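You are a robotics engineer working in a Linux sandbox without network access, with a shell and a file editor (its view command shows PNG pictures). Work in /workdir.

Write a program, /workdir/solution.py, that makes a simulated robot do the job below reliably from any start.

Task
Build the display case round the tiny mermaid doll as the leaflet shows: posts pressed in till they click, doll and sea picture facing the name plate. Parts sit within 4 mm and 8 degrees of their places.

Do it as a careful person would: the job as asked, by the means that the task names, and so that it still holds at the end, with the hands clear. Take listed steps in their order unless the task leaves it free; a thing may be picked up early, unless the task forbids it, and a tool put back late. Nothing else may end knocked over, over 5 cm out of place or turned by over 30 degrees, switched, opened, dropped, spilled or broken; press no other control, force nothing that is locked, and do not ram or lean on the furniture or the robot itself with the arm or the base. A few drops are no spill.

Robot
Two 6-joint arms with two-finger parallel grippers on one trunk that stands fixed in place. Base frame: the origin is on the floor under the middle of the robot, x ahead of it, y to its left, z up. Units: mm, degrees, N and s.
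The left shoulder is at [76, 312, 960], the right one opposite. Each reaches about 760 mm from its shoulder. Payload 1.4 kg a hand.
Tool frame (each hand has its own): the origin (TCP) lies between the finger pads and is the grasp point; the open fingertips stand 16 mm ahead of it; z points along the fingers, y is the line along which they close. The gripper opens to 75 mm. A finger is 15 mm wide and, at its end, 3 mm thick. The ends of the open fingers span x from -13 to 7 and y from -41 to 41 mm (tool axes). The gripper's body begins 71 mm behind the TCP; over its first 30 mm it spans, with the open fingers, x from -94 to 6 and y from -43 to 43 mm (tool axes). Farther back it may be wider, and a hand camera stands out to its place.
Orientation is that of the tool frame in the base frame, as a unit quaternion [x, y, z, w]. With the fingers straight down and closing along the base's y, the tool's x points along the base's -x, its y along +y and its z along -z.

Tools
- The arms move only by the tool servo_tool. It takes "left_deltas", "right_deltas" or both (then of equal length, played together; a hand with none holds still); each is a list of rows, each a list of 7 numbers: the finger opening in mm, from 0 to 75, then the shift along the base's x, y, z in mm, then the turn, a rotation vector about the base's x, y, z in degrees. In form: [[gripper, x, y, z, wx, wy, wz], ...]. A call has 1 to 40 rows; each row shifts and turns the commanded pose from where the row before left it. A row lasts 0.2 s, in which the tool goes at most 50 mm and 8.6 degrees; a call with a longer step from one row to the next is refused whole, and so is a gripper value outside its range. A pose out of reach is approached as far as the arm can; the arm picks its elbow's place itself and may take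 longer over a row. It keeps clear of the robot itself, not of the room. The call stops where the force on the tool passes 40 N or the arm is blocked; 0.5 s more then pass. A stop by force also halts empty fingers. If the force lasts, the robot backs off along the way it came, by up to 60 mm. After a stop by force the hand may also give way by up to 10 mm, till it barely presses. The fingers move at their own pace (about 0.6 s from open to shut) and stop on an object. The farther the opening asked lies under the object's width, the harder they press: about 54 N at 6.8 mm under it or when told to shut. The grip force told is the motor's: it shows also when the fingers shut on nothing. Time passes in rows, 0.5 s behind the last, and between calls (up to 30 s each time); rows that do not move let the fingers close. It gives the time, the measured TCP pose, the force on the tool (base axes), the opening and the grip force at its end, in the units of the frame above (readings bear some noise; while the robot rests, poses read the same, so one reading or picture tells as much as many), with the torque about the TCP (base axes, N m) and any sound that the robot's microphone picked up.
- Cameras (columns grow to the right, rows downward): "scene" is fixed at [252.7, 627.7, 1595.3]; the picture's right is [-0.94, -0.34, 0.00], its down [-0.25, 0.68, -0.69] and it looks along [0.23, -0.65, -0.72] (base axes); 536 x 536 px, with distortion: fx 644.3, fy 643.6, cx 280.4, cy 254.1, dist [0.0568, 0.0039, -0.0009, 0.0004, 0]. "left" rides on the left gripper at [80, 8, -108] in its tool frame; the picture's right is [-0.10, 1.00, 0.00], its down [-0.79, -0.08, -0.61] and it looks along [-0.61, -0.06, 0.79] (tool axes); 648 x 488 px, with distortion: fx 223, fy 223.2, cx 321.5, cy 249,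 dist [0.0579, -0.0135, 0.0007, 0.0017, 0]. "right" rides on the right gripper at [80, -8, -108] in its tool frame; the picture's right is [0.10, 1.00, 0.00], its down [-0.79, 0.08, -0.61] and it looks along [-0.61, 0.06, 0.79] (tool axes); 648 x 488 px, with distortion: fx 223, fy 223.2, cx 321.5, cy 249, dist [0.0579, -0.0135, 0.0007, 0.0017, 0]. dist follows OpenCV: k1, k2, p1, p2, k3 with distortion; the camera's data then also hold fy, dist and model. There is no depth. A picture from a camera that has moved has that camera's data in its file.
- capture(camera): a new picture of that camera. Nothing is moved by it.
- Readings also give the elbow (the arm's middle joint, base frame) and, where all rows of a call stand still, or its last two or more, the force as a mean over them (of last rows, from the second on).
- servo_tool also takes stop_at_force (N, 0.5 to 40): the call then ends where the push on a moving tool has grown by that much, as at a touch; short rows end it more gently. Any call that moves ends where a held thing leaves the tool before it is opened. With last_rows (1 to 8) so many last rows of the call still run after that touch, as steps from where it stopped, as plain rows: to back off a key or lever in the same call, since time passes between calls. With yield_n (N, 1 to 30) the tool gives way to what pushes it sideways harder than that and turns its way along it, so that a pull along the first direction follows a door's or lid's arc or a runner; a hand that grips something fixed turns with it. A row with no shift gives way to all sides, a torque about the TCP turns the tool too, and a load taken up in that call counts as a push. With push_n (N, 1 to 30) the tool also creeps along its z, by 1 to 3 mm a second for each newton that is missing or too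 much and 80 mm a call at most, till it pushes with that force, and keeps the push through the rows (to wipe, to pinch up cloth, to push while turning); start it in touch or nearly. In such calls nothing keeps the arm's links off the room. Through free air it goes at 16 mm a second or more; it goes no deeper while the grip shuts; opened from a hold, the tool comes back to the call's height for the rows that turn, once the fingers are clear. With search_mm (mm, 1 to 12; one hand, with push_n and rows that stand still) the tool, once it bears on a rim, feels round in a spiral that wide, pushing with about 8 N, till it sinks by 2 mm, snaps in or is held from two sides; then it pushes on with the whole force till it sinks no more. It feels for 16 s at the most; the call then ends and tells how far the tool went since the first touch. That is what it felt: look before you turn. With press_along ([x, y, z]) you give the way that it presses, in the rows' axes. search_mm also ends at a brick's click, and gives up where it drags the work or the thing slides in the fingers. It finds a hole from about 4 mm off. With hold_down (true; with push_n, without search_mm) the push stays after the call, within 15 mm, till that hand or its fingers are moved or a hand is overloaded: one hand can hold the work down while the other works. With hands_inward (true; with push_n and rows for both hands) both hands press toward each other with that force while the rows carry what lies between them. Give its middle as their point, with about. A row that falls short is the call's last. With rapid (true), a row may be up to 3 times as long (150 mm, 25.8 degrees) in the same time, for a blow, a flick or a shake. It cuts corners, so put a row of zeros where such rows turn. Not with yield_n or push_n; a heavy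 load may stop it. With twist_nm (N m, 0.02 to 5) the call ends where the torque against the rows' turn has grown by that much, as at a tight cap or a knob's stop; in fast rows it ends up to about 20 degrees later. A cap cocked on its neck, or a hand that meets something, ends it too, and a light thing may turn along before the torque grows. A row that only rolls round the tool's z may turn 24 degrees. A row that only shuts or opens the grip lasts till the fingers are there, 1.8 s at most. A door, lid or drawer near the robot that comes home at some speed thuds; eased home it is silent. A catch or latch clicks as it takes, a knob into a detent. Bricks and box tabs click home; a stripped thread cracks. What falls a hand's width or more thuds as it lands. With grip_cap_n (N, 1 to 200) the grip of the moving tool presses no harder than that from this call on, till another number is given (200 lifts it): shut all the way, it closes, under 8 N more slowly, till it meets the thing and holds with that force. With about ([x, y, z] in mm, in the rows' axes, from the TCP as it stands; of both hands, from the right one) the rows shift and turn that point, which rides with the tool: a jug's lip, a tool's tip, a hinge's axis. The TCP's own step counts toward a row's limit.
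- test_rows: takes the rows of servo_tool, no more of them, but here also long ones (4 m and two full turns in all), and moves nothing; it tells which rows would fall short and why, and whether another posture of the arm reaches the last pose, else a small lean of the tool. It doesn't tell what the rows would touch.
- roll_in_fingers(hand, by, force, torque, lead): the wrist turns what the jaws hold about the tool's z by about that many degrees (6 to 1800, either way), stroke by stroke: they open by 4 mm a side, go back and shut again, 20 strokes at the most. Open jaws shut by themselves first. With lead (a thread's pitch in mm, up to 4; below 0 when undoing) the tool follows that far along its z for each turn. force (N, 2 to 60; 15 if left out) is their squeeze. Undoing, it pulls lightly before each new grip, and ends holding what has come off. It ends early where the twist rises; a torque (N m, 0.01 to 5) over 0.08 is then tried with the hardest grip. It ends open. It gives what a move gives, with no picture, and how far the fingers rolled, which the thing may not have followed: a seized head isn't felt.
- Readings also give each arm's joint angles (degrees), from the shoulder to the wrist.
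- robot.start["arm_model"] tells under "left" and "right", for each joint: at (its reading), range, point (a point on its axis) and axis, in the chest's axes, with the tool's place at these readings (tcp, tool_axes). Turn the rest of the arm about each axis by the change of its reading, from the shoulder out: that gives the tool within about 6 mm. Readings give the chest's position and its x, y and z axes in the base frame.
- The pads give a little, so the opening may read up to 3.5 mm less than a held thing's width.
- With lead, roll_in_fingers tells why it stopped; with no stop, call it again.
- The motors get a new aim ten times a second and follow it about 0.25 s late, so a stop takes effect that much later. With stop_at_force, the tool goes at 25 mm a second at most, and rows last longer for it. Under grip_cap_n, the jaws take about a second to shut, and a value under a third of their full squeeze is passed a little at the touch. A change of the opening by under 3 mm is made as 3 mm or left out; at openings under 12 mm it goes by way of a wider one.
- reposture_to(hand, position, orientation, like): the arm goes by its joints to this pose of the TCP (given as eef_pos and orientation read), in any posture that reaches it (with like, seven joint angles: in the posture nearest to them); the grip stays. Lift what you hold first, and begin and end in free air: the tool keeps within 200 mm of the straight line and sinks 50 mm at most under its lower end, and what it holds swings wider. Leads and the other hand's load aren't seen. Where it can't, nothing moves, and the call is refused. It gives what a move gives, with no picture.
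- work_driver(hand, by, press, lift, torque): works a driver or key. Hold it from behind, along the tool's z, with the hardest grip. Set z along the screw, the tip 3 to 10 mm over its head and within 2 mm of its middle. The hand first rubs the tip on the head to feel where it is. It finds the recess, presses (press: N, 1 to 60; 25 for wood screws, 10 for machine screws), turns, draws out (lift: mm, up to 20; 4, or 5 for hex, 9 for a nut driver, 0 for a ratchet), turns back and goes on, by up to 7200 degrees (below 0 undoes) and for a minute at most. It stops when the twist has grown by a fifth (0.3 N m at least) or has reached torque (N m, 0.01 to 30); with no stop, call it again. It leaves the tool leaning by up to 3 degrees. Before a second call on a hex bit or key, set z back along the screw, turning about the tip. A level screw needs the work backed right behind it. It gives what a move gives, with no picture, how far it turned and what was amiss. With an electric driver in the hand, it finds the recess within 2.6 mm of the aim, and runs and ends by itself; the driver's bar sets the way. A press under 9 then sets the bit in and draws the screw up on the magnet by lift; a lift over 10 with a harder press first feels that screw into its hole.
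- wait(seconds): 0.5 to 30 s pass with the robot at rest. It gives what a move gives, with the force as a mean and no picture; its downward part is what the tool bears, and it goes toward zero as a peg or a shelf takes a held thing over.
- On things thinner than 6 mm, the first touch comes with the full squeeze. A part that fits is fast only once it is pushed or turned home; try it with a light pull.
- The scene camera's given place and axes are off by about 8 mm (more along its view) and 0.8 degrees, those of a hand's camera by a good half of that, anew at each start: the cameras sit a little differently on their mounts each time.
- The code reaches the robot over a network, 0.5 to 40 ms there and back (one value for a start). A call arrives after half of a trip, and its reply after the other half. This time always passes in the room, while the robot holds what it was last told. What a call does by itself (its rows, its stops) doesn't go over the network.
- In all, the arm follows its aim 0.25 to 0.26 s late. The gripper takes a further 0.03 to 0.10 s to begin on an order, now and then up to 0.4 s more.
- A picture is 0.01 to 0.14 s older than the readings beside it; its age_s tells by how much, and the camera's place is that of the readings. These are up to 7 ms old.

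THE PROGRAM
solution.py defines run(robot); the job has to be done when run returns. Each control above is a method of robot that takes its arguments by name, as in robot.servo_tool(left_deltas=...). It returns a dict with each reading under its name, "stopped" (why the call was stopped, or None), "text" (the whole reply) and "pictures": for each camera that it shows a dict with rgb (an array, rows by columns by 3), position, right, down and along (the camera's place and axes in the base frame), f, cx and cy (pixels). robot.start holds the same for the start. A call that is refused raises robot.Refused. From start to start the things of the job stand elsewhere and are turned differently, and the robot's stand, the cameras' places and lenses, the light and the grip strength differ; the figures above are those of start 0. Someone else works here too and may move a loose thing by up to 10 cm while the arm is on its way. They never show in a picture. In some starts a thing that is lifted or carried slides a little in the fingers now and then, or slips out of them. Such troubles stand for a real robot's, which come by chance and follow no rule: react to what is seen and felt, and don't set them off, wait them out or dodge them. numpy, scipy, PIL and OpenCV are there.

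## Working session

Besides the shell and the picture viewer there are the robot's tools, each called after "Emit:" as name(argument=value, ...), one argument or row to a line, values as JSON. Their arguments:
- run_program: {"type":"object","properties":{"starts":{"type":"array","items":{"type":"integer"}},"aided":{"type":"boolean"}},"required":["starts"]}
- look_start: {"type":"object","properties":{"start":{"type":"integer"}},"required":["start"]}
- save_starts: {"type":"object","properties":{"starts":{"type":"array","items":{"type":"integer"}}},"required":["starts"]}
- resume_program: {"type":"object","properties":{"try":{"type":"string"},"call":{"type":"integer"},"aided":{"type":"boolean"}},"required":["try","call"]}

Start 0 reads:
time: 0.0
left_eef_pos: [325.0, 522.4, 950.7]
left_orientation: [-0.004, 1.0, 0.005, 0.004]
left_force: [0.4, 0.5, -0.8]
left_torque: [-0.01, 0.01, 0.02]
left_opening: 75.1
left_gripper_force: 0.0
left_joint angles: [-35.7, 23.6, 0.0, 82.6, 73.1, 90.2, -35.2]
left_elbow: [161.9, 373.0, 1202.0]
right_eef_pos: [359.4, -158.8, 950.7]
right_orientation: [-0.004, 1.0, 0.006, 0.0]
right_force: [0.4, -1.5, -0.3]
right_torque: [0.03, -0.03, 0.0]
right_opening: 75.1
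right_gripper_force: 0.0
right_joint angles: [22.1, 22.0, 0.0, 84.9, 72.9, 89.4, 21.7]
right_elbow: [170.0, -255.0, 1204.9]
chest position: [-0.0, -0.0, 959.9]
chest axes: [[1.0, 0.0, 0.0], [0.0, 1.0, 0.0], [0.0, 0.0, 1.0]]
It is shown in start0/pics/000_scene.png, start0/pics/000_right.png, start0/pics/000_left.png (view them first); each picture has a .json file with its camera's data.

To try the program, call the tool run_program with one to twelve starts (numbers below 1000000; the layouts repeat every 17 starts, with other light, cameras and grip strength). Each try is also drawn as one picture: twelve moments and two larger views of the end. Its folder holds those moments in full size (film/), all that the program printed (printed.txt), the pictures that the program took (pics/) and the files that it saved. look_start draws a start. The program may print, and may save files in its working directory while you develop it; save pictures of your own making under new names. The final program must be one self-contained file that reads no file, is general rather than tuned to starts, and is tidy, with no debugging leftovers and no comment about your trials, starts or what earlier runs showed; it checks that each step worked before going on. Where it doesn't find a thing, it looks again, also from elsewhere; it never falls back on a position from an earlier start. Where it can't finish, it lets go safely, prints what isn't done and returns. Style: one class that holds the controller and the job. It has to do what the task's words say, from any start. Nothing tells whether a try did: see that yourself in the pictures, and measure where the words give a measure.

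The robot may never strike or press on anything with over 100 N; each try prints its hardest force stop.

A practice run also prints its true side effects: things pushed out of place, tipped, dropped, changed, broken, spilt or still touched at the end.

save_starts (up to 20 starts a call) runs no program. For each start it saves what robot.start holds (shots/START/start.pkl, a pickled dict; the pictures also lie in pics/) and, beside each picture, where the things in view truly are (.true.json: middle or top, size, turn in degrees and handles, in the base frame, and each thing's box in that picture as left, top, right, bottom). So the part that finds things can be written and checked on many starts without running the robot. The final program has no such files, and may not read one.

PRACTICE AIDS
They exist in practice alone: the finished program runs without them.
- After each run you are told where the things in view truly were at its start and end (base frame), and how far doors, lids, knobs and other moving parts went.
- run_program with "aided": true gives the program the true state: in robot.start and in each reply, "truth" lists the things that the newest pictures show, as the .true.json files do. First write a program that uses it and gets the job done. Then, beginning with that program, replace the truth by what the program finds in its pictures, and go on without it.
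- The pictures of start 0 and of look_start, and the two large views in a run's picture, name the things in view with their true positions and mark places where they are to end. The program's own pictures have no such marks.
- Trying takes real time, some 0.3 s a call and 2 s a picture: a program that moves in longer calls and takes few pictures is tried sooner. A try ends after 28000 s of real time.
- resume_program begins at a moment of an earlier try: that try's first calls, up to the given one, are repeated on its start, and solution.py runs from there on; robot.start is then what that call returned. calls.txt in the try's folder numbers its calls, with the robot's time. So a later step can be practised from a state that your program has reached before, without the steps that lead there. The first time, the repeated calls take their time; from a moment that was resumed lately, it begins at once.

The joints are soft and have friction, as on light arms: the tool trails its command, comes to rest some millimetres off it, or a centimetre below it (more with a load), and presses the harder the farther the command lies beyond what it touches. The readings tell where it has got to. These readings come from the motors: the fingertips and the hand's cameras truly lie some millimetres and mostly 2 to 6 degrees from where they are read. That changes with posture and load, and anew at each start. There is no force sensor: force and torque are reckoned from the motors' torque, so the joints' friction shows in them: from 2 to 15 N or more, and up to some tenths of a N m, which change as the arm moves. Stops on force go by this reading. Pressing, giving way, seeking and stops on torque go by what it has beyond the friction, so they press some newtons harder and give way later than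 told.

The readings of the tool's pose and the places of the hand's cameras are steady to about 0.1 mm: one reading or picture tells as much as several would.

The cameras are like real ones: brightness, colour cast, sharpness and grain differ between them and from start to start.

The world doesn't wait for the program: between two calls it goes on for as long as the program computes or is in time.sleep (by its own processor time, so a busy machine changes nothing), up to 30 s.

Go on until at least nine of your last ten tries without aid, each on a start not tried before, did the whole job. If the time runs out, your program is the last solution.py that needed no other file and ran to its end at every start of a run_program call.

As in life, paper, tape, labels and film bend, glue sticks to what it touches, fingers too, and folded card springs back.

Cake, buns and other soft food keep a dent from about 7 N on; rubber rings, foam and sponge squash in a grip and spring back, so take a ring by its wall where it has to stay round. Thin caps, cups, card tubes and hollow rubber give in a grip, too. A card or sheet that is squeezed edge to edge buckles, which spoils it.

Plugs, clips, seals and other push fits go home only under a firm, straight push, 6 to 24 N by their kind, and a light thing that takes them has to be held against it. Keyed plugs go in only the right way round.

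```bash
cd /workdir; ls -laR . | head -60; cat start0/pics/*.json; nproc; free -g
```

```text
.:
total 16
drwxr-xr-x  4 agent agent 4096 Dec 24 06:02 .
drwxr-xr-x 22 root  root  4096 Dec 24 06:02 ..
drwxr-xr-x  2 agent agent 4096 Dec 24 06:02 pics
drwxr-xr-x  3 agent agent 4096 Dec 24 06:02 start0

./pics:
total 8
drwxr-xr-x 2 agent agent 4096 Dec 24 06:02 .
drwxr-xr-x 4 agent agent 4096 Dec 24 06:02 ..

./start0:
total 12
drwxr-xr-x 3 agent agent 4096 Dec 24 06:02 .
drwxr-xr-x 4 agent agent 4096 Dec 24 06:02 ..
drwxr-xr-x 2 agent agent 4096 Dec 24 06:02 pics

./start0/pics:
total 1384
drwxr-xr-x 2 agent agent   4096 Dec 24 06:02 .
drwxr-xr-x 3 agent agent   4096 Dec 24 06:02 ..
-rw-r--r-- 1 agent agent    273 Jan  1  1970 000_left.json
-rw-r--r-- 1 agent agent 494935 Jan  1  1970 000_left.png
-rw-r--r-- 1 agent agent    275 Jan  1  1970 000_right.json
-rw-r--r-- 1 agent agent 456586 Jan  1  1970 000_right.png
-rw-r--r-- 1 agent agent    275 Jan  1  1970 000_scene.json
-rw-r--r-- 1 agent agent 441251 Jan  1  1970 000_scene.png
{"position": [244.4, 529.5, 1057.5], "right": [0.0892, 0.9959, 0.0117], "down": [0.7824, -0.0773, 0.618], "along": [0.6164, -0.046, -0.7861], "f": 223.0, "cx": 321.5, "cy": 249.0, "fy": 223.2, "dist": [0.0579, -0.0135, 0.0007, 0.0017, 0], "model": "radial", "age_s": 0.038}{"position": [280.7, -167.5, 1057.9], "right": [-0.1046, 0.9945, 0.0122], "down": [0.7872, 0.0753, 0.6121], "along": [0.6078, 0.0736, -0.7907], "f": 223.0, "cx": 321.5, "cy": 249.0, "fy": 223.2, "dist": [0.0579, -0.0135, 0.0007, 0.0017, 0], "model": "radial", "age_s": 0.029}{"position": [252.7, 627.7, 1595.3], "right": [-0.9404, -0.3401, 0.0], "down": [-0.2465, 0.6814, -0.6892], "along": [0.2344, -0.6481, -0.7246], "f": 644.3, "cx": 280.4, "cy": 254.1, "fy": 643.6, "dist": [0.0568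, 0.0039, -0.0009, 0.0004, 0], "model": "radial", "age_s": 0.026}2
               total        used        free      shared  buff/cache   available
Mem:               3           0           3           0           0           3
Swap:              0           0           0
```

View /workdir/start0/pics/000_scene.png

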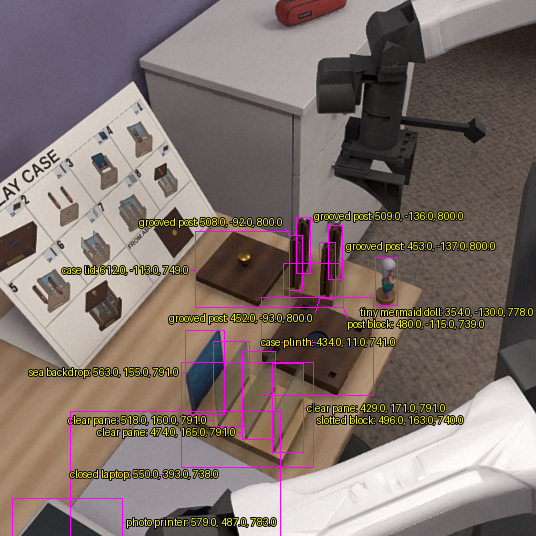

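View /workdir/start0/pics/000_right.png

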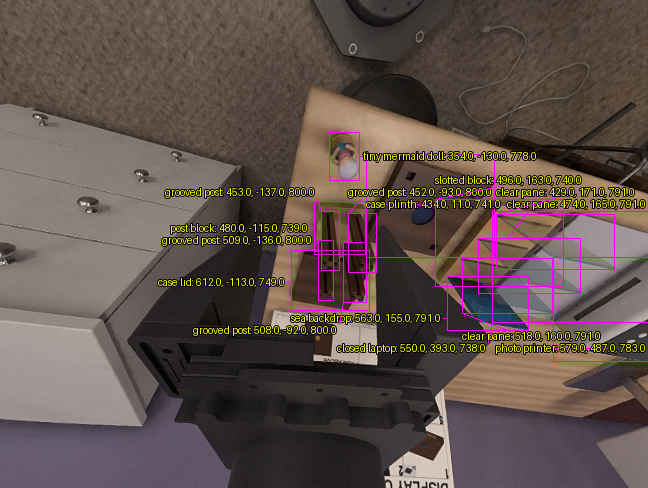

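View /workdir/start0/pics/000_left.png

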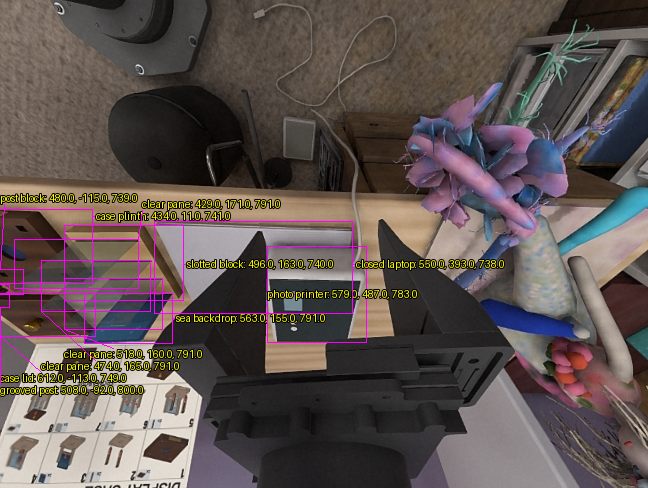

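Emit:
save_starts(
  starts=[0,1,2,3,4,5,6,7,8,9,10,11,12,13,14,15,16],
)

```text
shots/0: start.pkl, pics/000_scene.true.json, pics/000_right.true.json, pics/000_left.true.json
shots/1: start.pkl, pics/000_scene.true.json, pics/000_right.true.json, pics/000_left.true.json
shots/2: start.pkl, pics/000_scene.true.json, pics/000_right.true.json, pics/000_left.true.json
shots/3: start.pkl, pics/000_scene.true.json, pics/000_right.true.json, pics/000_left.true.json
shots/4: start.pkl, pics/000_scene.true.json, pics/000_right.true.json, pics/000_left.true.json
shots/5: start.pkl, pics/000_scene.true.json, pics/000_right.true.json, pics/000_left.true.json
shots/6: start.pkl, pics/000_scene.true.json, pics/000_right.true.json, pics/000_left.true.json
shots/7: start.pkl, pics/000_scene.true.json, pics/000_right.true.json, pics/000_left.true.json
shots/8: start.pkl, pics/000_scene.true.json, pics/000_right.true.json, pics/000_left.true.json
shots/9: start.pkl, pics/000_scene.true.json, pics/000_right.true.json, pics/000_left.true.json
shots/10: start.pkl, pics/000_scene.true.json, pics/000_right.true.json, pics/000_left.true.json
shots/11: start.pkl, pics/000_scene.true.json, pics/000_right.true.json, pics/000_left.true.json
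shots/12: start.pkl, pics/000_scene.true.json, pics/000_right.true.json, pics/000_left.true.json
shots/13: start.pkl, pics/000_scene.true.json, pics/000_right.true.json, pics/000_left.true.json
shots/14: start.pkl, pics/000_scene.true.json, pics/000_right.true.json, pics/000_left.true.json
shots/15: start.pkl, pics/000_scene.true.json, pics/000_right.true.json, pics/000_left.true.json
shots/16: start.pkl, pics/000_scene.true.json, pics/000_right.true.json, pics/000_left.true.json
```

```bash
cd /workdir; ls -la shots/0 shots/0/pics; cat shots/0/pics/000_scene.true.json; python3 -c "
import pickle,pprint
s=pickle.load(open('shots/0/start.pkl','rb'))
for k,v in s.items():
    if k=='pictures':
        for c,p in v.items():
            print(c,{a:(b if a!='rgb' else b.shape) for a,b in p.items()})
    else: print(k,':',v)
"; python3 -V; python3 -c "import cv2,scipy,numpy;print(cv2.__version__,scipy.__version__,numpy.__version__)"; pip list 2>/dev/null
```

```text
shots/0:
total 2712
drwxr-xr-x  3 agent agent    4096 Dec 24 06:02 .
drwxr-xr-x 19 agent agent    4096 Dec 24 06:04 ..
drwxr-xr-x  2 agent agent    4096 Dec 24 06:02 pics
-rw-r--r--  1 agent agent 2764196 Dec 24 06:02 start.pkl

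shots/0/pics:
total 1384
drwxr-xr-x 2 agent agent   4096 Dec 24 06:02 .
drwxr-xr-x 3 agent agent   4096 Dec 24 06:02 ..
-rw-r--r-- 1 agent agent    273 Jan  1  1970 000_left.json
-rw-r--r-- 1 agent agent 495659 Jan  1  1970 000_left.png
-rw-r--r-- 1 agent agent   2477 Jan  1  1970 000_left.true.json
-rw-r--r-- 1 agent agent    275 Jan  1  1970 000_right.json
-rw-r--r-- 1 agent agent 450774 Jan  1  1970 000_right.png
-rw-r--r-- 1 agent agent   2603 Jan  1  1970 000_right.true.json
-rw-r--r-- 1 agent agent    275 Jan  1  1970 000_scene.json
-rw-r--r-- 1 agent agent 428156 Jan  1  1970 000_scene.png
-rw-r--r-- 1 agent agent   2601 Jan  1  1970 000_scene.true.json
{"time_s": 0.0, "things": [{"name": "case plinth", "centre": [434.0, 11.0, 741.0], "size": [136.0, 136.0, 22.0], "yaw": -99.0, "tilt": 0, "foot_top_z": [730.0, 752.0], "box": [261, 297, 373, 395]}, {"name": "sea backdrop", "centre": [563.0, 155.0, 791.0], "size": [91.0, 3.0, 113.0], "yaw": -97.0, "tilt": 0, "foot_top_z": [735.0, 848.0], "box": [185, 330, 224, 414]}, {"name": "clear pane", "centre": [518.0, 160.0, 791.0], "size": [91.0, 3.0, 113.0], "yaw": -97.0, "tilt": 0, "foot_top_z": [735.0, 848.0], "box": [213, 341, 249, 426]}, {"name": "clear pane", "centre": [474.0, 165.0, 791.0], "size": [91.0, 3.0, 113.0], "yaw": -97.0, "tilt": 0, "foot_top_z": [735.0, 848.0], "box": [242, 351, 275, 439]}, {"name": "clear pane", "centre": [429.0, 171.0, 791.0], "size": [91.0, 3.0, 113.0], "yaw": -97.0, "tilt": 0, "foot_top_z": [735.0, 848.0], "box": [272, 363, 303, 452]}, {"name": "tiny mermaid doll", "centre": [354.0, -130.0, 778.0], "size": [34.0, 34.0, 97.0], "yaw": -67.0, "tilt": 0, "foot_top_z": [730.0, 827.0], "box": [375, 257, 397, 305]}, {"name": "case lid", "centre": [612.0, -113.0, 749.0], "size": [132.0, 132.0, 39.0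], "yaw": -99.0, "tilt": 0, "foot_top_z": [730.0, 769.0], "box": [195, 231, 289, 307]}, {"name": "grooved post", "centre": [452.0, -93.0, 800.0], "size": [18.0, 18.0, 126.0], "yaw": -89.0, "tilt": 0, "foot_top_z": [737.0, 863.0], "box": [319, 242, 335, 298]}, {"name": "grooved post", "centre": [508.0, -92.0, 800.0], "size": [18.0, 18.0, 126.0], "yaw": -89.0, "tilt": 0, "foot_top_z": [737.0, 863.0], "box": [289, 235, 302, 290]}, {"name": "grooved post", "centre": [453.0, -137.0, 800.0], "size": [18.0, 18.0, 126.0], "yaw": -89.0, "tilt": 0, "foot_top_z": [737.0, 863.0], "box": [328, 225, 342, 279]}, {"name": "grooved post", "centre": [509.0, -136.0, 800.0], "size": [18.0, 18.0, 126.0], "yaw": -89.0, "tilt": 0, "foot_top_z": [737.0, 863.0], "box": [296, 217, 310, 273]}, {"name": "post block", "centre": [480.0, -115.0, 739.0], "size": [72.0, 90.0, 18.0], "yaw": -89.0, "tilt": 0, "foot_top_z": [730.0, 748.0], "box": [283, 263, 343, 307]}, {"name": "photo printer", "centre": [579.0, 487.0, 783.0], "size": [200.0, 160.0, 75.0], "yaw": -9.0, "tilt": 0, "foot_top_z": [745.0, 820.0], "box": [12, 498, 122, 541]}, {"name": "closed laptop", "centre": [550.0, 393.0, 738.0], "size": [230.0, 320.0, 16.0], "yaw": -9.0, "tilt": 0, "foot_top_z": [730.0, 745.0], "box": [70, 411, 280, 540]}, {"name": "slotted block", "centre": [496.0, 163.0, 740.0], "size": [106.0, 168.0, 20.0], "yaw": -97.0, "tilt": 0, "foot_top_z": [730.0, 750.0], "box": [181, 362, 313, 467]}]}stopped : None
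text : time: 0.0
left_eef_pos: [325.0, 522.4, 950.7]
left_orientation: [-0.004, 1.0, 0.005, 0.004]
left_force: [0.4, 0.5, -0.8]
left_torque: [-0.01, 0.01, 0.02]
left_opening: 75.1
left_gripper_force: 0.0
left_joint angles: [-35.7, 23.6, 0.0, 82.6, 73.1, 90.2, -35.2]
left_elbow: [161.9, 373.0, 1202.0]
right_eef_pos: [359.4, -158.8, 950.7]
right_orientation: [-0.004, 1.0, 0.006, 0.0]
right_force: [0.4, -1.5, -0.3]
right_torque: [0.03, -0.03, 0.0]
right_opening: 75.1
right_gripper_force: 0.0
right_joint angles: [22.1, 22.0, 0.0, 84.9, 72.9, 89.4, 21.7]
right_elbow: [170.0, -255.0, 1204.9]
chest position: [-0.0, -0.0, 959.9]
chest axes: [[1.0, 0.0, 0.0], [0.0, 1.0, 0.0], [0.0, 0.0, 1.0]]
time : 0.0
left_eef_pos : [325.0, 522.4, 950.7]
left_orientation : [-0.004, 1.0, 0.005, 0.004]
left_force : [0.4, 0.5, -0.8]
left_torque : [-0.01, 0.01, 0.02]
left_opening : 75.1
left_gripper_force : 0.0
left_joint angles : [-35.7, 23.6, 0.0, 82.6, 73.1, 90.2, -35.2]
left_elbow : [161.9, 373.0, 1202.0]
right_eef_pos : [359.4, -158.8, 950.7]
right_orientation : [-0.004, 1.0, 0.006, 0.0]
right_force : [0.4, -1.5, -0.3]
right_torque : [0.03, -0.03, 0.0]
right_opening : 75.1
right_gripper_force : 0.0
right_joint angles : [22.1, 22.0, 0.0, 84.9, 72.9, 89.4, 21.7]
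right_elbow : [170.0, -255.0, 1204.9]
chest position : [-0.0, -0.0, 959.9]
chest axes : [[1.0, 0.0, 0.0], [0.0, 1.0, 0.0], [0.0, 0.0, 1.0]]
scene {'position': array([ 252.7,  627.7, 1595.3]), 'right': array([-0.9404, -0.3401,  0.    ]), 'down': array([-0.2465,  0.6814, -0.6892]), 'along': array([ 0.2344, -0.6481, -0.7246]), 'f': 644.3, 'cx': 280.4, 'cy': 254.1, 'fy': 643.6, 'dist': array([ 0.0568,  0.0039, -0.0009,  0.0004,  0.    ]), 'model': 'radial', 'age_s': 0.026, 'rgb': (536, 536, 3)}
right {'position': array([ 280.7, -167.5, 1057.9]), 'right': array([-0.1046,  0.9945,  0.0122]), 'down': array([0.7872, 0.0753, 0.6121]), 'along': array([ 0.6078,  0.0736, -0.7907]), 'f': 223.0, 'cx': 321.5, 'cy': 249.0, 'fy': 223.2, 'dist': array([ 0.0579, -0.0135,  0.0007,  0.0017,  0.    ]), 'model': 'radial', 'age_s': 0.029, 'rgb': (488, 648, 3)}
left {'position': array([ 244.4,  529.5, 1057.5]), 'right': array([0.0892, 0.9959, 0.0117]), 'down': array([ 0.7824, -0.0773,  0.618 ]), 'along': array([ 0.6164, -0.046 , -0.7861]), 'f': 223.0, 'cx': 321.5, 'cy': 249.0, 'fy': 223.2, 'dist': array([ 0.0579, -0.0135,  0.0007,  0.0017,  0.    ]), 'model': 'radial', 'age_s': 0.038, 'rgb': (488, 648, 3)}
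arm_model : {'left': {'at': [-35.71, 23.6, 0.0, 82.55, 73.08, 90.18, -35.21], 'range': [[-148.0, 173.0], [-88.0, 118.0], [0.0, 0.0], [2.0, 175.0], [-88.0, 88.0], [2.0, 178.0], [-118.0, 118.0]], 'point': [[60.0, 300.0, -40.9], [76.3, 311.7, 0.0], [76.3, 311.7, 0.0], [162.1, 373.3, 241.9], [366.7, 520.5, 231.4], [399.6, 544.1, 158.0], [367.8, 521.4, 122.1]], 'axis': [[0.0, 0.0, -1.0], [-0.5837, 0.8119, 0.0], [0.0, 0.0, 0.0], [-0.5837, 0.8119, 0.0], [-0.5837, 0.8119, 0.0], [0.8119, 0.5837, 0.0135], [-0.0091, -0.0104, 0.9999]], 'slides': [False, False, False, False, False, False, False], 'tcp': [325.0, 522.4, -9.3], 'tool_axes': [[-0.9999, -0.0089, -0.0092], [-0.0089, 0.9999, 0.0104], [0.0091, 0.0104, -0.9999]]}, 'right': {'at': [22.13, 21.99, 0.0, 84.92, 72.88, 89.36, 21.69], 'range': [[-148.0, 173.0], [-88.0, 118.0], [0.0, 0.0], [2.0, 175.0], [-88.0, 88.0], [2.0, 178.0], [-118.0, 118.0]], 'point': [[60.0, -300.0, -40.9], [78.5, -292.4, 0.0], [78.5, -292.4, 0.0], [170.1, -255.2, 244.8], [403.4, -160.3, 230.9], [440.2, -145.3, 157.1], [403.6, -159.8, 121.6]], 'axis': [[0.0, 0.0, 1.0], [-0.3768, 0.9263, 0.0], [0.0, 0.0, 0.0], [-0.3768, 0.9263, 0.0], [-0.3768, 0.9263, 0.0], [-0.9263, -0.3768, -0.0037], [-0.0008, 0.0117, -0.9999]], 'slides': [False, False, False, False, False, False, False], 'tcp': [359.5, -158.6, -9.3], 'tool_axes': [[-1.0, -0.0078, 0.0007], [-0.0077, 0.9999, 0.0117], [-0.0008, 0.0117, -0.9999]]}}
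Python 3.13.15
4.12.0 1.16.1 2.3.5
```

```bash
cd /workdir; mkdir -p v; python3 -c "
import json
for s in range(17):
    print('---',s)
    d={}
    for c in ['scene','left','right']:
        for t in json.load(open(f'shots/{s}/pics/000_{c}.true.json'))['things']:
            d[(t['name'],tuple(t['centre']))]=t
    for t in d.values():
        print('  ',t['name'],t['centre'],t['size'],t['yaw'],t['foot_top_z'], {k:v for k,v in t.items() if k not in ('name','centre','size','yaw','tilt','foot_top_z','box')})
" | head -330
python3 -c "
import cv2,numpy as np
ims=[cv2.imread(f'shots/{s}/pics/000_scene.png') for s in range(17)]
ims=[cv2.resize(i,(536,536)) for i in ims]
cv2.imwrite('v/a.png',np.vstack([np.hstack(ims[0:3]),np.hstack(ims[3:6]),np.hstack(ims[6:9])]))
cv2.imwrite('v/b.png',np.vstack([np.hstack(ims[9:12]),np.hstack(ims[12:15]),np.hstack(ims[15:17]+[ims[0]*0])]))
"
```

```text
--- 0
   case plinth [434.0, 11.0, 741.0] [136.0, 136.0, 22.0] -99.0 [730.0, 752.0] {}
   sea backdrop [563.0, 155.0, 791.0] [91.0, 3.0, 113.0] -97.0 [735.0, 848.0] {}
   clear pane [518.0, 160.0, 791.0] [91.0, 3.0, 113.0] -97.0 [735.0, 848.0] {}
   clear pane [474.0, 165.0, 791.0] [91.0, 3.0, 113.0] -97.0 [735.0, 848.0] {}
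   clear pane [429.0, 171.0, 791.0] [91.0, 3.0, 113.0] -97.0 [735.0, 848.0] {}
   tiny mermaid doll [354.0, -130.0, 778.0] [34.0, 34.0, 97.0] -67.0 [730.0, 827.0] {}
   case lid [612.0, -113.0, 749.0] [132.0, 132.0, 39.0] -99.0 [730.0, 769.0] {}
   grooved post [452.0, -93.0, 800.0] [18.0, 18.0, 126.0] -89.0 [737.0, 863.0] {}
   grooved post [508.0, -92.0, 800.0] [18.0, 18.0, 126.0] -89.0 [737.0, 863.0] {}
   grooved post [453.0, -137.0, 800.0] [18.0, 18.0, 126.0] -89.0 [737.0, 863.0] {}
   grooved post [509.0, -136.0, 800.0] [18.0, 18.0, 126.0] -89.0 [737.0, 863.0] {}
   post block [480.0, -115.0, 739.0] [72.0, 90.0, 18.0] -89.0 [730.0, 748.0] {}
   photo printer [579.0, 487.0, 783.0] [200.0, 160.0, 75.0] -9.0 [745.0, 820.0] {}
   closed laptop [550.0, 393.0, 738.0] [230.0, 320.0, 16.0] -9.0 [730.0, 745.0] {}
   slotted block [496.0, 163.0, 740.0] [106.0, 168.0, 20.0] -97.0 [730.0, 750.0] {}
--- 1
   case plinth [434.0, 81.0, 741.0] [136.0, 136.0, 22.0] -99.0 [730.0, 752.0] {}
   sea backdrop [563.0, 211.0, 791.0] [91.0, 3.0, 113.0] -110.0 [735.0, 848.0] {}
   clear pane [521.0, 227.0, 791.0] [91.0, 3.0, 113.0] -110.0 [735.0, 848.0] {}
   clear pane [479.0, 243.0, 791.0] [91.0, 3.0, 113.0] -110.0 [735.0, 848.0] {}
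   clear pane [437.0, 258.0, 791.0] [91.0, 3.0, 113.0] -110.0 [735.0, 848.0] {}
   tiny mermaid doll [359.0, -37.0, 778.0] [34.0, 34.0, 97.0] -67.0 [730.0, 827.0] {}
   case lid [612.0, -35.0, 749.0] [132.0, 132.0, 39.0] -97.0 [730.0, 769.0] {}
   grooved post [438.0, -33.0, 800.0] [18.0, 18.0, 126.0] -99.0 [737.0, 863.0] {}
   grooved post [493.0, -41.0, 800.0] [18.0, 18.0, 126.0] -99.0 [737.0, 863.0] {}
   grooved post [431.0, -76.0, 800.0] [18.0, 18.0, 126.0] -99.0 [737.0, 863.0] {}
   grooved post [486.0, -85.0, 800.0] [18.0, 18.0, 126.0] -99.0 [737.0, 863.0] {}
   post block [462.0, -59.0, 739.0] [72.0, 90.0, 18.0] -99.0 [730.0, 748.0] {}
   photo printer [579.0, 557.0, 783.0] [200.0, 160.0, 75.0] -9.0 [745.0, 820.0] {}
   closed laptop [550.0, 464.0, 738.0] [230.0, 320.0, 16.0] -9.0 [730.0, 745.0] {}
   slotted block [500.0, 235.0, 740.0] [106.0, 168.0, 20.0] -110.0 [730.0, 750.0] {}
--- 2
   case plinth [399.0, 264.0, 741.0] [136.0, 136.0, 22.0] -54.0 [730.0, 752.0] {}
   sea backdrop [417.0, 474.0, 791.0] [91.0, 3.0, 113.0] -58.0 [735.0, 848.0] {}
   clear pane [379.0, 450.0, 791.0] [91.0, 3.0, 113.0] -58.0 [735.0, 848.0] {}
   clear pane [341.0, 426.0, 791.0] [91.0, 3.0, 113.0] -58.0 [735.0, 848.0] {}
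   clear pane [303.0, 402.0, 791.0] [91.0, 3.0, 113.0] -58.0 [735.0, 848.0] {}
   tiny mermaid doll [418.0, 121.0, 778.0] [34.0, 34.0, 97.0] -97.0 [730.0, 827.0] {}
   case lid [612.0, 303.0, 749.0] [132.0, 132.0, 39.0] -54.0 [730.0, 769.0] {}
   grooved post [495.0, 209.0, 800.0] [18.0, 18.0, 126.0] -79.0 [737.0, 863.0] {}
   grooved post [550.0, 219.0, 800.0] [18.0, 18.0, 126.0] -79.0 [737.0, 863.0] {}
   grooved post [503.0, 166.0, 800.0] [18.0, 18.0, 126.0] -79.0 [737.0, 863.0] {}
   grooved post [558.0, 176.0, 800.0] [18.0, 18.0, 126.0] -79.0 [737.0, 863.0] {}
   slotted block [360.0, 438.0, 740.0] [106.0, 168.0, 20.0] -58.0 [730.0, 750.0] {}
   closed laptop [211.0, 616.0, 738.0] [230.0, 320.0, 16.0] 36.0 [730.0, 745.0] {}
   photo printer [165.0, 704.0, 783.0] [200.0, 160.0, 75.0] 36.0 [745.0, 820.0] {}
   post block [526.0, 193.0, 739.0] [72.0, 90.0, 18.0] -79.0 [730.0, 748.0] {}
   display case leaflet [716.0, 522.0, 863.0] [420.0, 193.0, 265.0] -57.0 [730.0, 995.0] {}
--- 3
   case plinth [434.0, -60.0, 741.0] [136.0, 136.0, 22.0] -99.0 [730.0, 752.0] {}
   sea backdrop [598.0, 68.0, 791.0] [91.0, 3.0, 113.0] -103.0 [735.0, 848.0] {}
   clear pane [554.0, 78.0, 791.0] [91.0, 3.0, 113.0] -103.0 [735.0, 848.0] {}
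   clear pane [511.0, 88.0, 791.0] [91.0, 3.0, 113.0] -103.0 [735.0, 848.0] {}
   clear pane [467.0, 98.0, 791.0] [91.0, 3.0, 113.0] -103.0 [735.0, 848.0] {}
   tiny mermaid doll [354.0, -174.0, 778.0] [34.0, 34.0, 97.0] 112.0 [730.0, 827.0] {}
   case lid [612.0, -183.0, 749.0] [132.0, 132.0, 39.0] -99.0 [730.0, 769.0] {}
   grooved post [438.0, -174.0, 800.0] [18.0, 18.0, 126.0] -99.0 [737.0, 863.0] {}
   grooved post [493.0, -183.0, 800.0] [18.0, 18.0, 126.0] -99.0 [737.0, 863.0] {}
   grooved post [431.0, -217.0, 800.0] [18.0, 18.0, 126.0] -99.0 [737.0, 863.0] {}
   grooved post [486.0, -226.0, 800.0] [18.0, 18.0, 126.0] -99.0 [737.0, 863.0] {}
   photo printer [579.0, 416.0, 783.0] [200.0, 160.0, 75.0] -9.0 [745.0, 820.0] {}
   closed laptop [550.0, 322.0, 738.0] [230.0, 320.0, 16.0] -9.0 [730.0, 745.0] {}
   mermaid doll [511.0, 761.0, 866.0] [515.0, 420.0, 390.0] -9.0 [671.0, 1061.0] {}
   post block [462.0, -200.0, 739.0] [72.0, 90.0, 18.0] -99.0 [730.0, 748.0] {}
--- 4
   case plinth [434.0, 81.0, 741.0] [136.0, 136.0, 22.0] -99.0 [730.0, 752.0] {}
   sea backdrop [624.0, 210.0, 791.0] [91.0, 3.0, 113.0] -103.0 [735.0, 848.0] {}
   clear pane [580.0, 221.0, 791.0] [91.0, 3.0, 113.0] -103.0 [735.0, 848.0] {}
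   clear pane [537.0, 231.0, 791.0] [91.0, 3.0, 113.0] -103.0 [735.0, 848.0] {}
   clear pane [493.0, 241.0, 791.0] [91.0, 3.0, 113.0] -103.0 [735.0, 848.0] {}
   tiny mermaid doll [363.0, -43.0, 778.0] [34.0, 34.0, 97.0] -69.0 [730.0, 827.0] {}
   case lid [608.0, -35.0, 749.0] [132.0, 132.0, 39.0] -104.0 [730.0, 769.0] {}
   grooved post [445.0, -21.0, 800.0] [18.0, 18.0, 126.0] -131.0 [737.0, 863.0] {}
   grooved post [487.0, -58.0, 800.0] [18.0, 18.0, 126.0] -131.0 [737.0, 863.0] {}
   grooved post [416.0, -54.0, 800.0] [18.0, 18.0, 126.0] -131.0 [737.0, 863.0] {}
   grooved post [459.0, -91.0, 800.0] [18.0, 18.0, 126.0] -131.0 [737.0, 863.0] {}
   slotted block [558.0, 226.0, 740.0] [106.0, 168.0, 20.0] -103.0 [730.0, 750.0] {}
   post block [452.0, -56.0, 739.0] [72.0, 90.0, 18.0] -131.0 [730.0, 748.0] {}
   closed laptop [550.0, 464.0, 738.0] [230.0, 320.0, 16.0] -9.0 [730.0, 745.0] {}
--- 5
   case plinth [434.0, 11.0, 741.0] [136.0, 136.0, 22.0] -99.0 [730.0, 752.0] {}
   sea backdrop [539.0, 147.0, 791.0] [91.0, 3.0, 113.0] -99.0 [735.0, 848.0] {}
   clear pane [494.0, 154.0, 791.0] [91.0, 3.0, 113.0] -99.0 [735.0, 848.0] {}
   clear pane [450.0, 161.0, 791.0] [91.0, 3.0, 113.0] -99.0 [735.0, 848.0] {}
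   clear pane [406.0, 168.0, 791.0] [91.0, 3.0, 113.0] -99.0 [735.0, 848.0] {}
   tiny mermaid doll [609.0, 84.0, 778.0] [34.0, 34.0, 97.0] -170.0 [730.0, 827.0] {}
   case lid [612.0, -112.0, 749.0] [132.0, 132.0, 39.0] -99.0 [730.0, 769.0] {}
   grooved post [440.0, -90.0, 800.0] [18.0, 18.0, 126.0] -94.0 [737.0, 863.0] {}
   grooved post [496.0, -94.0, 800.0] [18.0, 18.0, 126.0] -94.0 [737.0, 863.0] {}
   grooved post [437.0, -134.0, 800.0] [18.0, 18.0, 126.0] -94.0 [737.0, 863.0] {}
   grooved post [493.0, -138.0, 800.0] [18.0, 18.0, 126.0] -94.0 [737.0, 863.0] {}
   photo printer [579.0, 487.0, 783.0] [200.0, 160.0, 75.0] -9.0 [745.0, 820.0] {}
   closed laptop [550.0, 393.0, 738.0] [230.0, 320.0, 16.0] -9.0 [730.0, 745.0] {}
--- 6
   case plinth [434.0, 152.0, 741.0] [136.0, 136.0, 22.0] -99.0 [730.0, 752.0] {}
   sea backdrop [559.0, 307.0, 791.0] [91.0, 3.0, 113.0] -86.0 [735.0, 848.0] {}
   clear pane [514.0, 303.0, 791.0] [91.0, 3.0, 113.0] -86.0 [735.0, 848.0] {}
   clear pane [469.0, 300.0, 791.0] [91.0, 3.0, 113.0] -86.0 [735.0, 848.0] {}
   clear pane [424.0, 297.0, 791.0] [91.0, 3.0, 113.0] -86.0 [735.0, 848.0] {}
   tiny mermaid doll [363.0, 37.0, 778.0] [34.0, 34.0, 97.0] -63.0 [730.0, 827.0] {}
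   case lid [612.0, 29.0, 749.0] [132.0, 132.0, 39.0] -99.0 [730.0, 769.0] {}
   grooved post [438.0, 38.0, 800.0] [18.0, 18.0, 126.0] -99.0 [737.0, 863.0] {}
   grooved post [493.0, 29.0, 800.0] [18.0, 18.0, 126.0] -99.0 [737.0, 863.0] {}
   grooved post [431.0, -5.0, 800.0] [18.0, 18.0, 126.0] -99.0 [737.0, 863.0] {}
   grooved post [486.0, -14.0, 800.0] [18.0, 18.0, 126.0] -99.0 [737.0, 863.0] {}
   post block [462.0, 12.0, 739.0] [72.0, 90.0, 18.0] -99.0 [730.0, 748.0] {}
   closed laptop [550.0, 534.0, 738.0] [230.0, 320.0, 16.0] -9.0 [730.0, 745.0] {}
--- 7
   case plinth [398.0, 117.0, 741.0] [136.0, 136.0, 22.0] -99.0 [730.0, 752.0] {}
   sea backdrop [560.0, 272.0, 791.0] [91.0, 3.0, 113.0] -90.0 [735.0, 848.0] {}
   clear pane [515.0, 272.0, 791.0] [91.0, 3.0, 113.0] -90.0 [735.0, 848.0] {}
   clear pane [470.0, 272.0, 791.0] [91.0, 3.0, 113.0] -90.0 [735.0, 848.0] {}
   clear pane [425.0, 272.0, 791.0] [91.0, 3.0, 113.0] -90.0 [735.0, 848.0] {}
   tiny mermaid doll [312.0, -9.0, 778.0] [34.0, 34.0, 97.0] -148.0 [730.0, 827.0] {}
   case lid [576.0, -7.0, 749.0] [132.0, 132.0, 39.0] -99.0 [730.0, 769.0] {}
   grooved post [403.0, 3.0, 800.0] [18.0, 18.0, 126.0] -99.0 [737.0, 863.0] {}
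   grooved post [458.0, -6.0, 800.0] [18.0, 18.0, 126.0] -99.0 [737.0, 863.0] {}
   grooved post [396.0, -41.0, 800.0] [18.0, 18.0, 126.0] -99.0 [737.0, 863.0] {}
   grooved post [451.0, -49.0, 800.0] [18.0, 18.0, 126.0] -99.0 [737.0, 863.0] {}
   post block [427.0, -23.0, 739.0] [72.0, 90.0, 18.0] -99.0 [730.0, 748.0] {}
   photo printer [544.0, 593.0, 783.0] [200.0, 160.0, 75.0] -9.0 [745.0, 820.0] {}
   closed laptop [514.0, 499.0, 738.0] [230.0, 320.0, 16.0] -9.0 [730.0, 745.0] {}
   slotted block [493.0, 272.0, 740.0] [106.0, 168.0, 20.0] -90.0 [730.0, 750.0] {}
--- 8
   case plinth [434.0, 81.0, 741.0] [136.0, 136.0, 22.0] -99.0 [730.0, 752.0] {}
   sea backdrop [605.0, 234.0, 791.0] [91.0, 3.0, 113.0] -93.0 [735.0, 848.0] {}
   clear pane [560.0, 236.0, 791.0] [91.0, 3.0, 113.0] -93.0 [735.0, 848.0] {}
   clear pane [515.0, 239.0, 791.0] [91.0, 3.0, 113.0] -93.0 [735.0, 848.0] {}
   clear pane [470.0, 241.0, 791.0] [91.0, 3.0, 113.0] -93.0 [735.0, 848.0] {}
   tiny mermaid doll [367.0, -36.0, 778.0] [34.0, 34.0, 97.0] -57.0 [730.0, 827.0] {}
   case lid [612.0, -42.0, 749.0] [132.0, 132.0, 39.0] -99.0 [730.0, 769.0] {}
   grooved post [438.0, -33.0, 800.0] [18.0, 18.0, 126.0] -99.0 [737.0, 863.0] {}
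   grooved post [493.0, -41.0, 800.0] [18.0, 18.0, 126.0] -99.0 [737.0, 863.0] {}
   grooved post [431.0, -76.0, 800.0] [18.0, 18.0, 126.0] -99.0 [737.0, 863.0] {}
   grooved post [486.0, -85.0, 800.0] [18.0, 18.0, 126.0] -99.0 [737.0, 863.0] {}
   slotted block [537.0, 238.0, 740.0] [106.0, 168.0, 20.0] -93.0 [730.0, 750.0] {}
   closed laptop [550.0, 464.0, 738.0] [230.0, 320.0, 16.0] -9.0 [730.0, 745.0] {}
   post block [462.0, -59.0, 739.0] [72.0, 90.0, 18.0] -99.0 [730.0, 748.0] {}
   photo printer [579.0, 557.0, 783.0] [200.0, 160.0, 75.0] -9.0 [745.0, 820.0] {}
--- 9
   case plinth [399.0, 264.0, 741.0] [136.0, 136.0, 22.0] -54.0 [730.0, 752.0] {}
   sea backdrop [371.0, 457.0, 791.0] [91.0, 3.0, 113.0] -45.0 [735.0, 848.0] {}
   clear pane [339.0, 425.0, 791.0] [91.0, 3.0, 113.0] -45.0 [735.0, 848.0] {}
   clear pane [308.0, 393.0, 791.0] [91.0, 3.0, 113.0] -45.0 [735.0, 848.0] {}
   clear pane [276.0, 362.0, 791.0] [91.0, 3.0, 113.0] -45.0 [735.0, 848.0] {}
   tiny mermaid doll [463.0, 90.0, 778.0] [34.0, 34.0, 97.0] 54.0 [730.0, 827.0] {}
   case lid [612.0, 303.0, 749.0] [132.0, 132.0, 39.0] -54.0 [730.0, 769.0] {}
   grooved post [489.0, 194.0, 800.0] [18.0, 18.0, 126.0] -72.0 [737.0, 863.0] {}
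   grooved post [542.0, 211.0, 800.0] [18.0, 18.0, 126.0] -72.0 [737.0, 863.0] {}
   grooved post [502.0, 152.0, 800.0] [18.0, 18.0, 126.0] -72.0 [737.0, 863.0] {}
   grooved post [555.0, 169.0, 800.0] [18.0, 18.0, 126.0] -72.0 [737.0, 863.0] {}
   slotted block [324.0, 409.0, 740.0] [106.0, 168.0, 20.0] -45.0 [730.0, 750.0] {}
   closed laptop [211.0, 616.0, 738.0] [230.0, 320.0, 16.0] 36.0 [730.0, 745.0] {}
   photo printer [165.0, 704.0, 783.0] [200.0, 160.0, 75.0] 36.0 [745.0, 820.0] {}
   post block [522.0, 181.0, 739.0] [72.0, 90.0, 18.0] -72.0 [730.0, 748.0] {}
   display case leaflet [672.0, 611.0, 863.0] [420.0, 193.0, 265.0] -45.0 [730.0, 995.0] {}
--- 10
   case plinth [434.0, 11.0, 741.0] [136.0, 136.0, 22.0] -99.0 [730.0, 752.0] {}
   sea backdrop [568.0, 171.0, 791.0] [91.0, 3.0, 113.0] -96.0 [735.0, 848.0] {}
   clear pane [524.0, 176.0, 791.0] [91.0, 3.0, 113.0] -96.0 [735.0, 848.0] {}
   clear pane [479.0, 181.0, 791.0] [91.0, 3.0, 113.0] -96.0 [735.0, 848.0] {}
   clear pane [434.0, 186.0, 791.0] [91.0, 3.0, 113.0] -96.0 [735.0, 848.0] {}
   tiny mermaid doll [353.0, -136.0, 778.0] [34.0, 34.0, 97.0] -57.0 [730.0, 827.0] {}
   case lid [618.0, -99.0, 749.0] [132.0, 132.0, 39.0] -98.0 [730.0, 769.0] {}
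   grooved post [438.0, -103.0, 800.0] [18.0, 18.0, 126.0] -99.0 [737.0, 863.0] {}
   grooved post [493.0, -112.0, 800.0] [18.0, 18.0, 126.0] -99.0 [737.0, 863.0] {}
   grooved post [431.0, -147.0, 800.0] [18.0, 18.0, 126.0] -99.0 [737.0, 863.0] {}
   grooved post [487.0, -155.0, 800.0] [18.0, 18.0, 126.0] -99.0 [737.0, 863.0] {}
   slotted block [501.0, 179.0, 740.0] [106.0, 168.0, 20.0] -96.0 [730.0, 750.0] {}
   post block [462.0, -129.0, 739.0] [72.0, 90.0, 18.0] -99.0 [730.0, 748.0] {}
   closed laptop [550.0, 393.0, 738.0] [230.0, 320.0, 16.0] -9.0 [730.0, 745.0] {}
--- 11
   case plinth [398.0, 117.0, 741.0] [136.0, 136.0, 22.0] -99.0 [730.0, 752.0] {}
   sea backdrop [583.0, 244.0, 791.0] [91.0, 3.0, 113.0] -94.0 [735.0, 848.0] {}
   clear pane [538.0, 246.0, 791.0] [91.0, 3.0, 113.0] -94.0 [735.0, 848.0] {}
   clear pane [494.0, 249.0, 791.0] [91.0, 3.0, 113.0] -94.0 [735.0, 848.0] {}
   clear pane [449.0, 252.0, 791.0] [91.0, 3.0, 113.0] -94.0 [735.0, 848.0] {}
   tiny mermaid doll [324.0, 0.0, 778.0] [34.0, 34.0, 97.0] -65.0 [730.0, 827.0] {}
   case lid [576.0, -6.0, 749.0] [132.0, 132.0, 39.0] -99.0 [730.0, 769.0] {}
   grooved post [409.0, -1.0, 800.0] [18.0, 18.0, 126.0] -106.0 [737.0, 863.0] {}
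   grooved post [463.0, -16.0, 800.0] [18.0, 18.0, 126.0] -106.0 [737.0, 863.0] {}
   grooved post [397.0, -43.0, 800.0] [18.0, 18.0, 126.0] -106.0 [737.0, 863.0] {}
   grooved post [451.0, -58.0, 800.0] [18.0, 18.0, 126.0] -106.0 [737.0, 863.0] {}
   photo printer [544.0, 593.0, 783.0] [200.0, 160.0, 75.0] -9.0 [745.0, 820.0] {}
   closed laptop [514.0, 499.0, 738.0] [230.0, 320.0, 16.0] -9.0 [730.0, 745.0] {}
--- 12
   case plinth [434.0, 11.0, 741.0] [136.0, 136.0, 22.0] -99.0 [730.0, 752.0] {}
   sea backdrop [590.0, 153.0, 791.0] [91.0, 3.0, 113.0] -106.0 [735.0, 848.0] {}
   clear pane [547.0, 165.0, 791.0] [91.0, 3.0, 113.0] -106.0 [735.0, 848.0] {}
   clear pane [504.0, 178.0, 791.0] [91.0, 3.0, 113.0] -106.0 [735.0, 848.0] {}
   clear pane [460.0, 190.0, 791.0] [91.0, 3.0, 113.0] -106.0 [735.0, 848.0] {}
   tiny mermaid doll [363.0, -114.0, 778.0] [34.0, 34.0, 97.0] -69.0 [730.0, 827.0] {}
   case lid [608.0, -107.0, 749.0] [132.0, 132.0, 39.0] -101.0 [730.0, 769.0] {}
   grooved post [438.0, -103.0, 800.0] [18.0, 18.0, 126.0] -99.0 [737.0, 863.0] {}
   grooved post [493.0, -112.0, 800.0] [18.0, 18.0, 126.0] -99.0 [737.0, 863.0] {}
   grooved post [431.0, -147.0, 800.0] [18.0, 18.0, 126.0] -99.0 [737.0, 863.0] {}
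   grooved post [486.0, -156.0, 800.0] [18.0, 18.0, 126.0] -99.0 [737.0, 863.0] {}
   photo printer [579.0, 487.0, 783.0] [200.0, 160.0, 75.0] -9.0 [745.0, 820.0] {}
   closed laptop [550.0, 393.0, 738.0] [230.0, 320.0, 16.0] -9.0 [730.0, 745.0] {}
--- 13
   case plinth [434.0, -60.0, 741.0] [136.0, 136.0, 22.0] -99.0 [730.0, 752.0] {}
   sea backdrop [543.0, 97.0, 791.0] [91.0, 3.0, 113.0] -97.0 [735.0, 848.0] {}
   clear pane [498.0, 102.0, 791.0] [91.0, 3.0, 113.0] -97.0 [735.0, 848.0] {}
   clear pane [454.0, 108.0, 791.0] [91.0, 3.0, 113.0] -97.0 [735.0, 848.0] {}
   clear pane [409.0, 114.0, 791.0] [91.0, 3.0, 113.0] -97.0 [735.0, 848.0] {}
   tiny mermaid doll [355.0, -170.0, 778.0] [34.0, 34.0, 97.0] -45.0 [730.0, 827.0] {}
   case lid [612.0, -183.0, 749.0] [132.0, 132.0, 39.0] -99.0 [730.0, 769.0] {}
   grooved post [433.0, -171.0, 800.0] [18.0, 18.0, 126.0] -102.0 [737.0, 863.0] {}
   grooved post [488.0, -183.0, 800.0] [18.0, 18.0, 126.0] -102.0 [737.0, 863.0] {}
   grooved post [424.0, -214.0, 800.0] [18.0, 18.0, 126.0] -102.0 [737.0, 863.0] {}
   grooved post [479.0, -226.0, 800.0] [18.0, 18.0, 126.0] -102.0 [737.0, 863.0] {}
   post block [456.0, -199.0, 739.0] [72.0, 90.0, 18.0] -102.0 [730.0, 748.0] {}
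   photo printer [579.0, 416.0, 783.0] [200.0, 160.0, 75.0] -9.0 [745.0, 820.0] {}
   closed laptop [550.0, 322.0, 738.0] [230.0, 320.0, 16.0] -9.0 [730.0, 745.0] {}
   slotted block [476.0, 105.0, 740.0] [106.0, 168.0, 20.0] -97.0 [730.0, 750.0] {}
   mermaid doll [511.0, 761.0, 866.0] [515.0, 420.0, 390.0] -9.0 [671.0, 1061.0] {}
--- 14
   case plinth [434.0, 81.0, 741.0] [136.0, 136.0, 22.0] -99.0 [730.0, 752.0] {}
   sea backdrop [545.0, 244.0, 791.0] [91.0, 3.0, 113.0] -97.0 [735.0, 848.0] {}
   clear pane [500.0, 250.0, 791.0] [91.0, 3.0, 113.0] -97.0 [735.0, 848.0] {}
   clear pane [456.0, 256.0, 791.0] [91.0, 3.0, 113.0] -97.0 [735.0, 848.0] {}
   clear pane [411.0, 262.0, 791.0] [91.0, 3.0, 113.0] -97.0 [735.0, 848.0] {}
   tiny mermaid doll [363.0, -43.0, 778.0] [34.0, 34.0, 97.0] -69.0 [730.0, 827.0] {}
   case lid [612.0, -42.0, 749.0] [132.0, 132.0, 39.0] -99.0 [730.0, 769.0] {}
   grooved post [441.0, -35.0, 800.0] [18.0, 18.0, 126.0] -90.0 [737.0, 863.0] {}
   grooved post [497.0, -35.0, 800.0] [18.0, 18.0, 126.0] -90.0 [737.0, 863.0] {}
   grooved post [441.0, -79.0, 800.0] [18.0, 18.0, 126.0] -90.0 [737.0, 863.0] {}
   grooved post [497.0, -79.0, 800.0] [18.0, 18.0, 126.0] -90.0 [737.0, 863.0] {}
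   closed laptop [550.0, 464.0, 738.0] [230.0, 320.0, 16.0] -9.0 [730.0, 745.0] {}
   photo printer [579.0, 557.0, 783.0] [200.0, 160.0, 75.0] -9.0 [745.0, 820.0] {}
   slotted block [478.0, 253.0, 740.0] [106.0, 168.0, 20.0] -97.0 [730.0, 750.0] {}
--- 15
   case plinth [436.0, 80.0, 741.0] [136.0, 136.0, 22.0] -101.0 [730.0, 752.0] {}
   sea backdrop [566.0, 238.0, 791.0] [91.0, 3.0, 113.0] -94.0 [735.0, 848.0] {}
   clear pane [521.0, 242.0, 791.0] [91.0, 3.0, 113.0] -94.0 [735.0, 848.0] {}
   clear pane [476.0, 245.0, 791.0] [91.0, 3.0, 113.0] -94.0 [735.0, 848.0] {}
   clear pane [431.0, 248.0, 791.0] [91.0, 3.0, 113.0] -94.0 [735.0, 848.0] {}
   tiny mermaid doll [346.0, -78.0, 778.0] [34.0, 34.0, 97.0] 128.0 [730.0, 827.0] {}
   case lid [612.0, -42.0, 749.0] [132.0, 132.0, 39.0] -99.0 [730.0, 769.0] {}
   grooved post [436.0, -33.0, 800.0] [18.0, 18.0, 126.0] -97.0 [737.0, 863.0] {}
   grooved post [492.0, -40.0, 800.0] [18.0, 18.0, 126.0] -97.0 [737.0, 863.0] {}
   grooved post [430.0, -76.0, 800.0] [18.0, 18.0, 126.0] -97.0 [737.0, 863.0] {}
   grooved post [486.0, -83.0, 800.0] [18.0, 18.0, 126.0] -97.0 [737.0, 863.0] {}
   slotted block [498.0, 243.0, 740.0] [106.0, 168.0, 20.0] -94.0 [730.0, 750.0] {}
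   post block [461.0, -58.0, 739.0] [72.0, 90.0, 18.0] -97.0 [730.0, 748.0] {}
   closed laptop [550.0, 464.0, 738.0] [230.0, 320.0, 16.0] -9.0 [730.0, 745.0] {}
--- 16
   case plinth [399.0, 264.0, 741.0] [136.0, 136.0, 22.0] -54.0 [730.0, 752.0] {}
   sea backdrop [403.0, 484.0, 791.0] [91.0, 3.0, 113.0] -44.0 [735.0, 848.0] {}
   clear pane [372.0, 451.0, 791.0] [91.0, 3.0, 113.0] -44.0 [735.0, 848.0] {}
   clear pane [341.0, 419.0, 791.0] [91.0, 3.0, 113.0] -44.0 [735.0, 848.0] {}
   clear pane [310.0, 386.0, 791.0] [91.0, 3.0, 113.0] -44.0 [735.0, 848.0] {}
   tiny mermaid doll [432.0, 126.0, 778.0] [34.0, 34.0, 97.0] -21.0 [730.0, 827.0] {}
   case lid [612.0, 303.0, 749.0] [132.0, 132.0, 39.0] -54.0 [730.0, 769.0] {}
   grooved post [483.0, 187.0, 800.0] [18.0, 18.0, 126.0] -54.0 [737.0, 863.0] {}
   grooved post [528.0, 220.0, 800.0] [18.0, 18.0, 126.0] -54.0 [737.0, 863.0] {}
   grooved post [509.0, 151.0, 800.0] [18.0, 18.0, 126.0] -54.0 [737.0, 863.0] {}
   grooved post [554.0, 184.0, 800.0] [18.0, 18.0, 126.0] -54.0 [737.0, 863.0] {}
   slotted block [357.0, 435.0, 740.0] [106.0, 168.0, 20.0] -44.0 [730.0, 750.0] {}
   closed laptop [211.0, 616.0, 738.0] [230.0, 320.0, 16.0] 36.0 [730.0, 745.0] {}
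   photo printer [165.0, 704.0, 783.0] [200.0, 160.0, 75.0] 36.0 [745.0, 820.0] {}
   post block [518.0, 185.0, 739.0] [72.0, 90.0, 18.0] -54.0 [730.0, 748.0] {}
```

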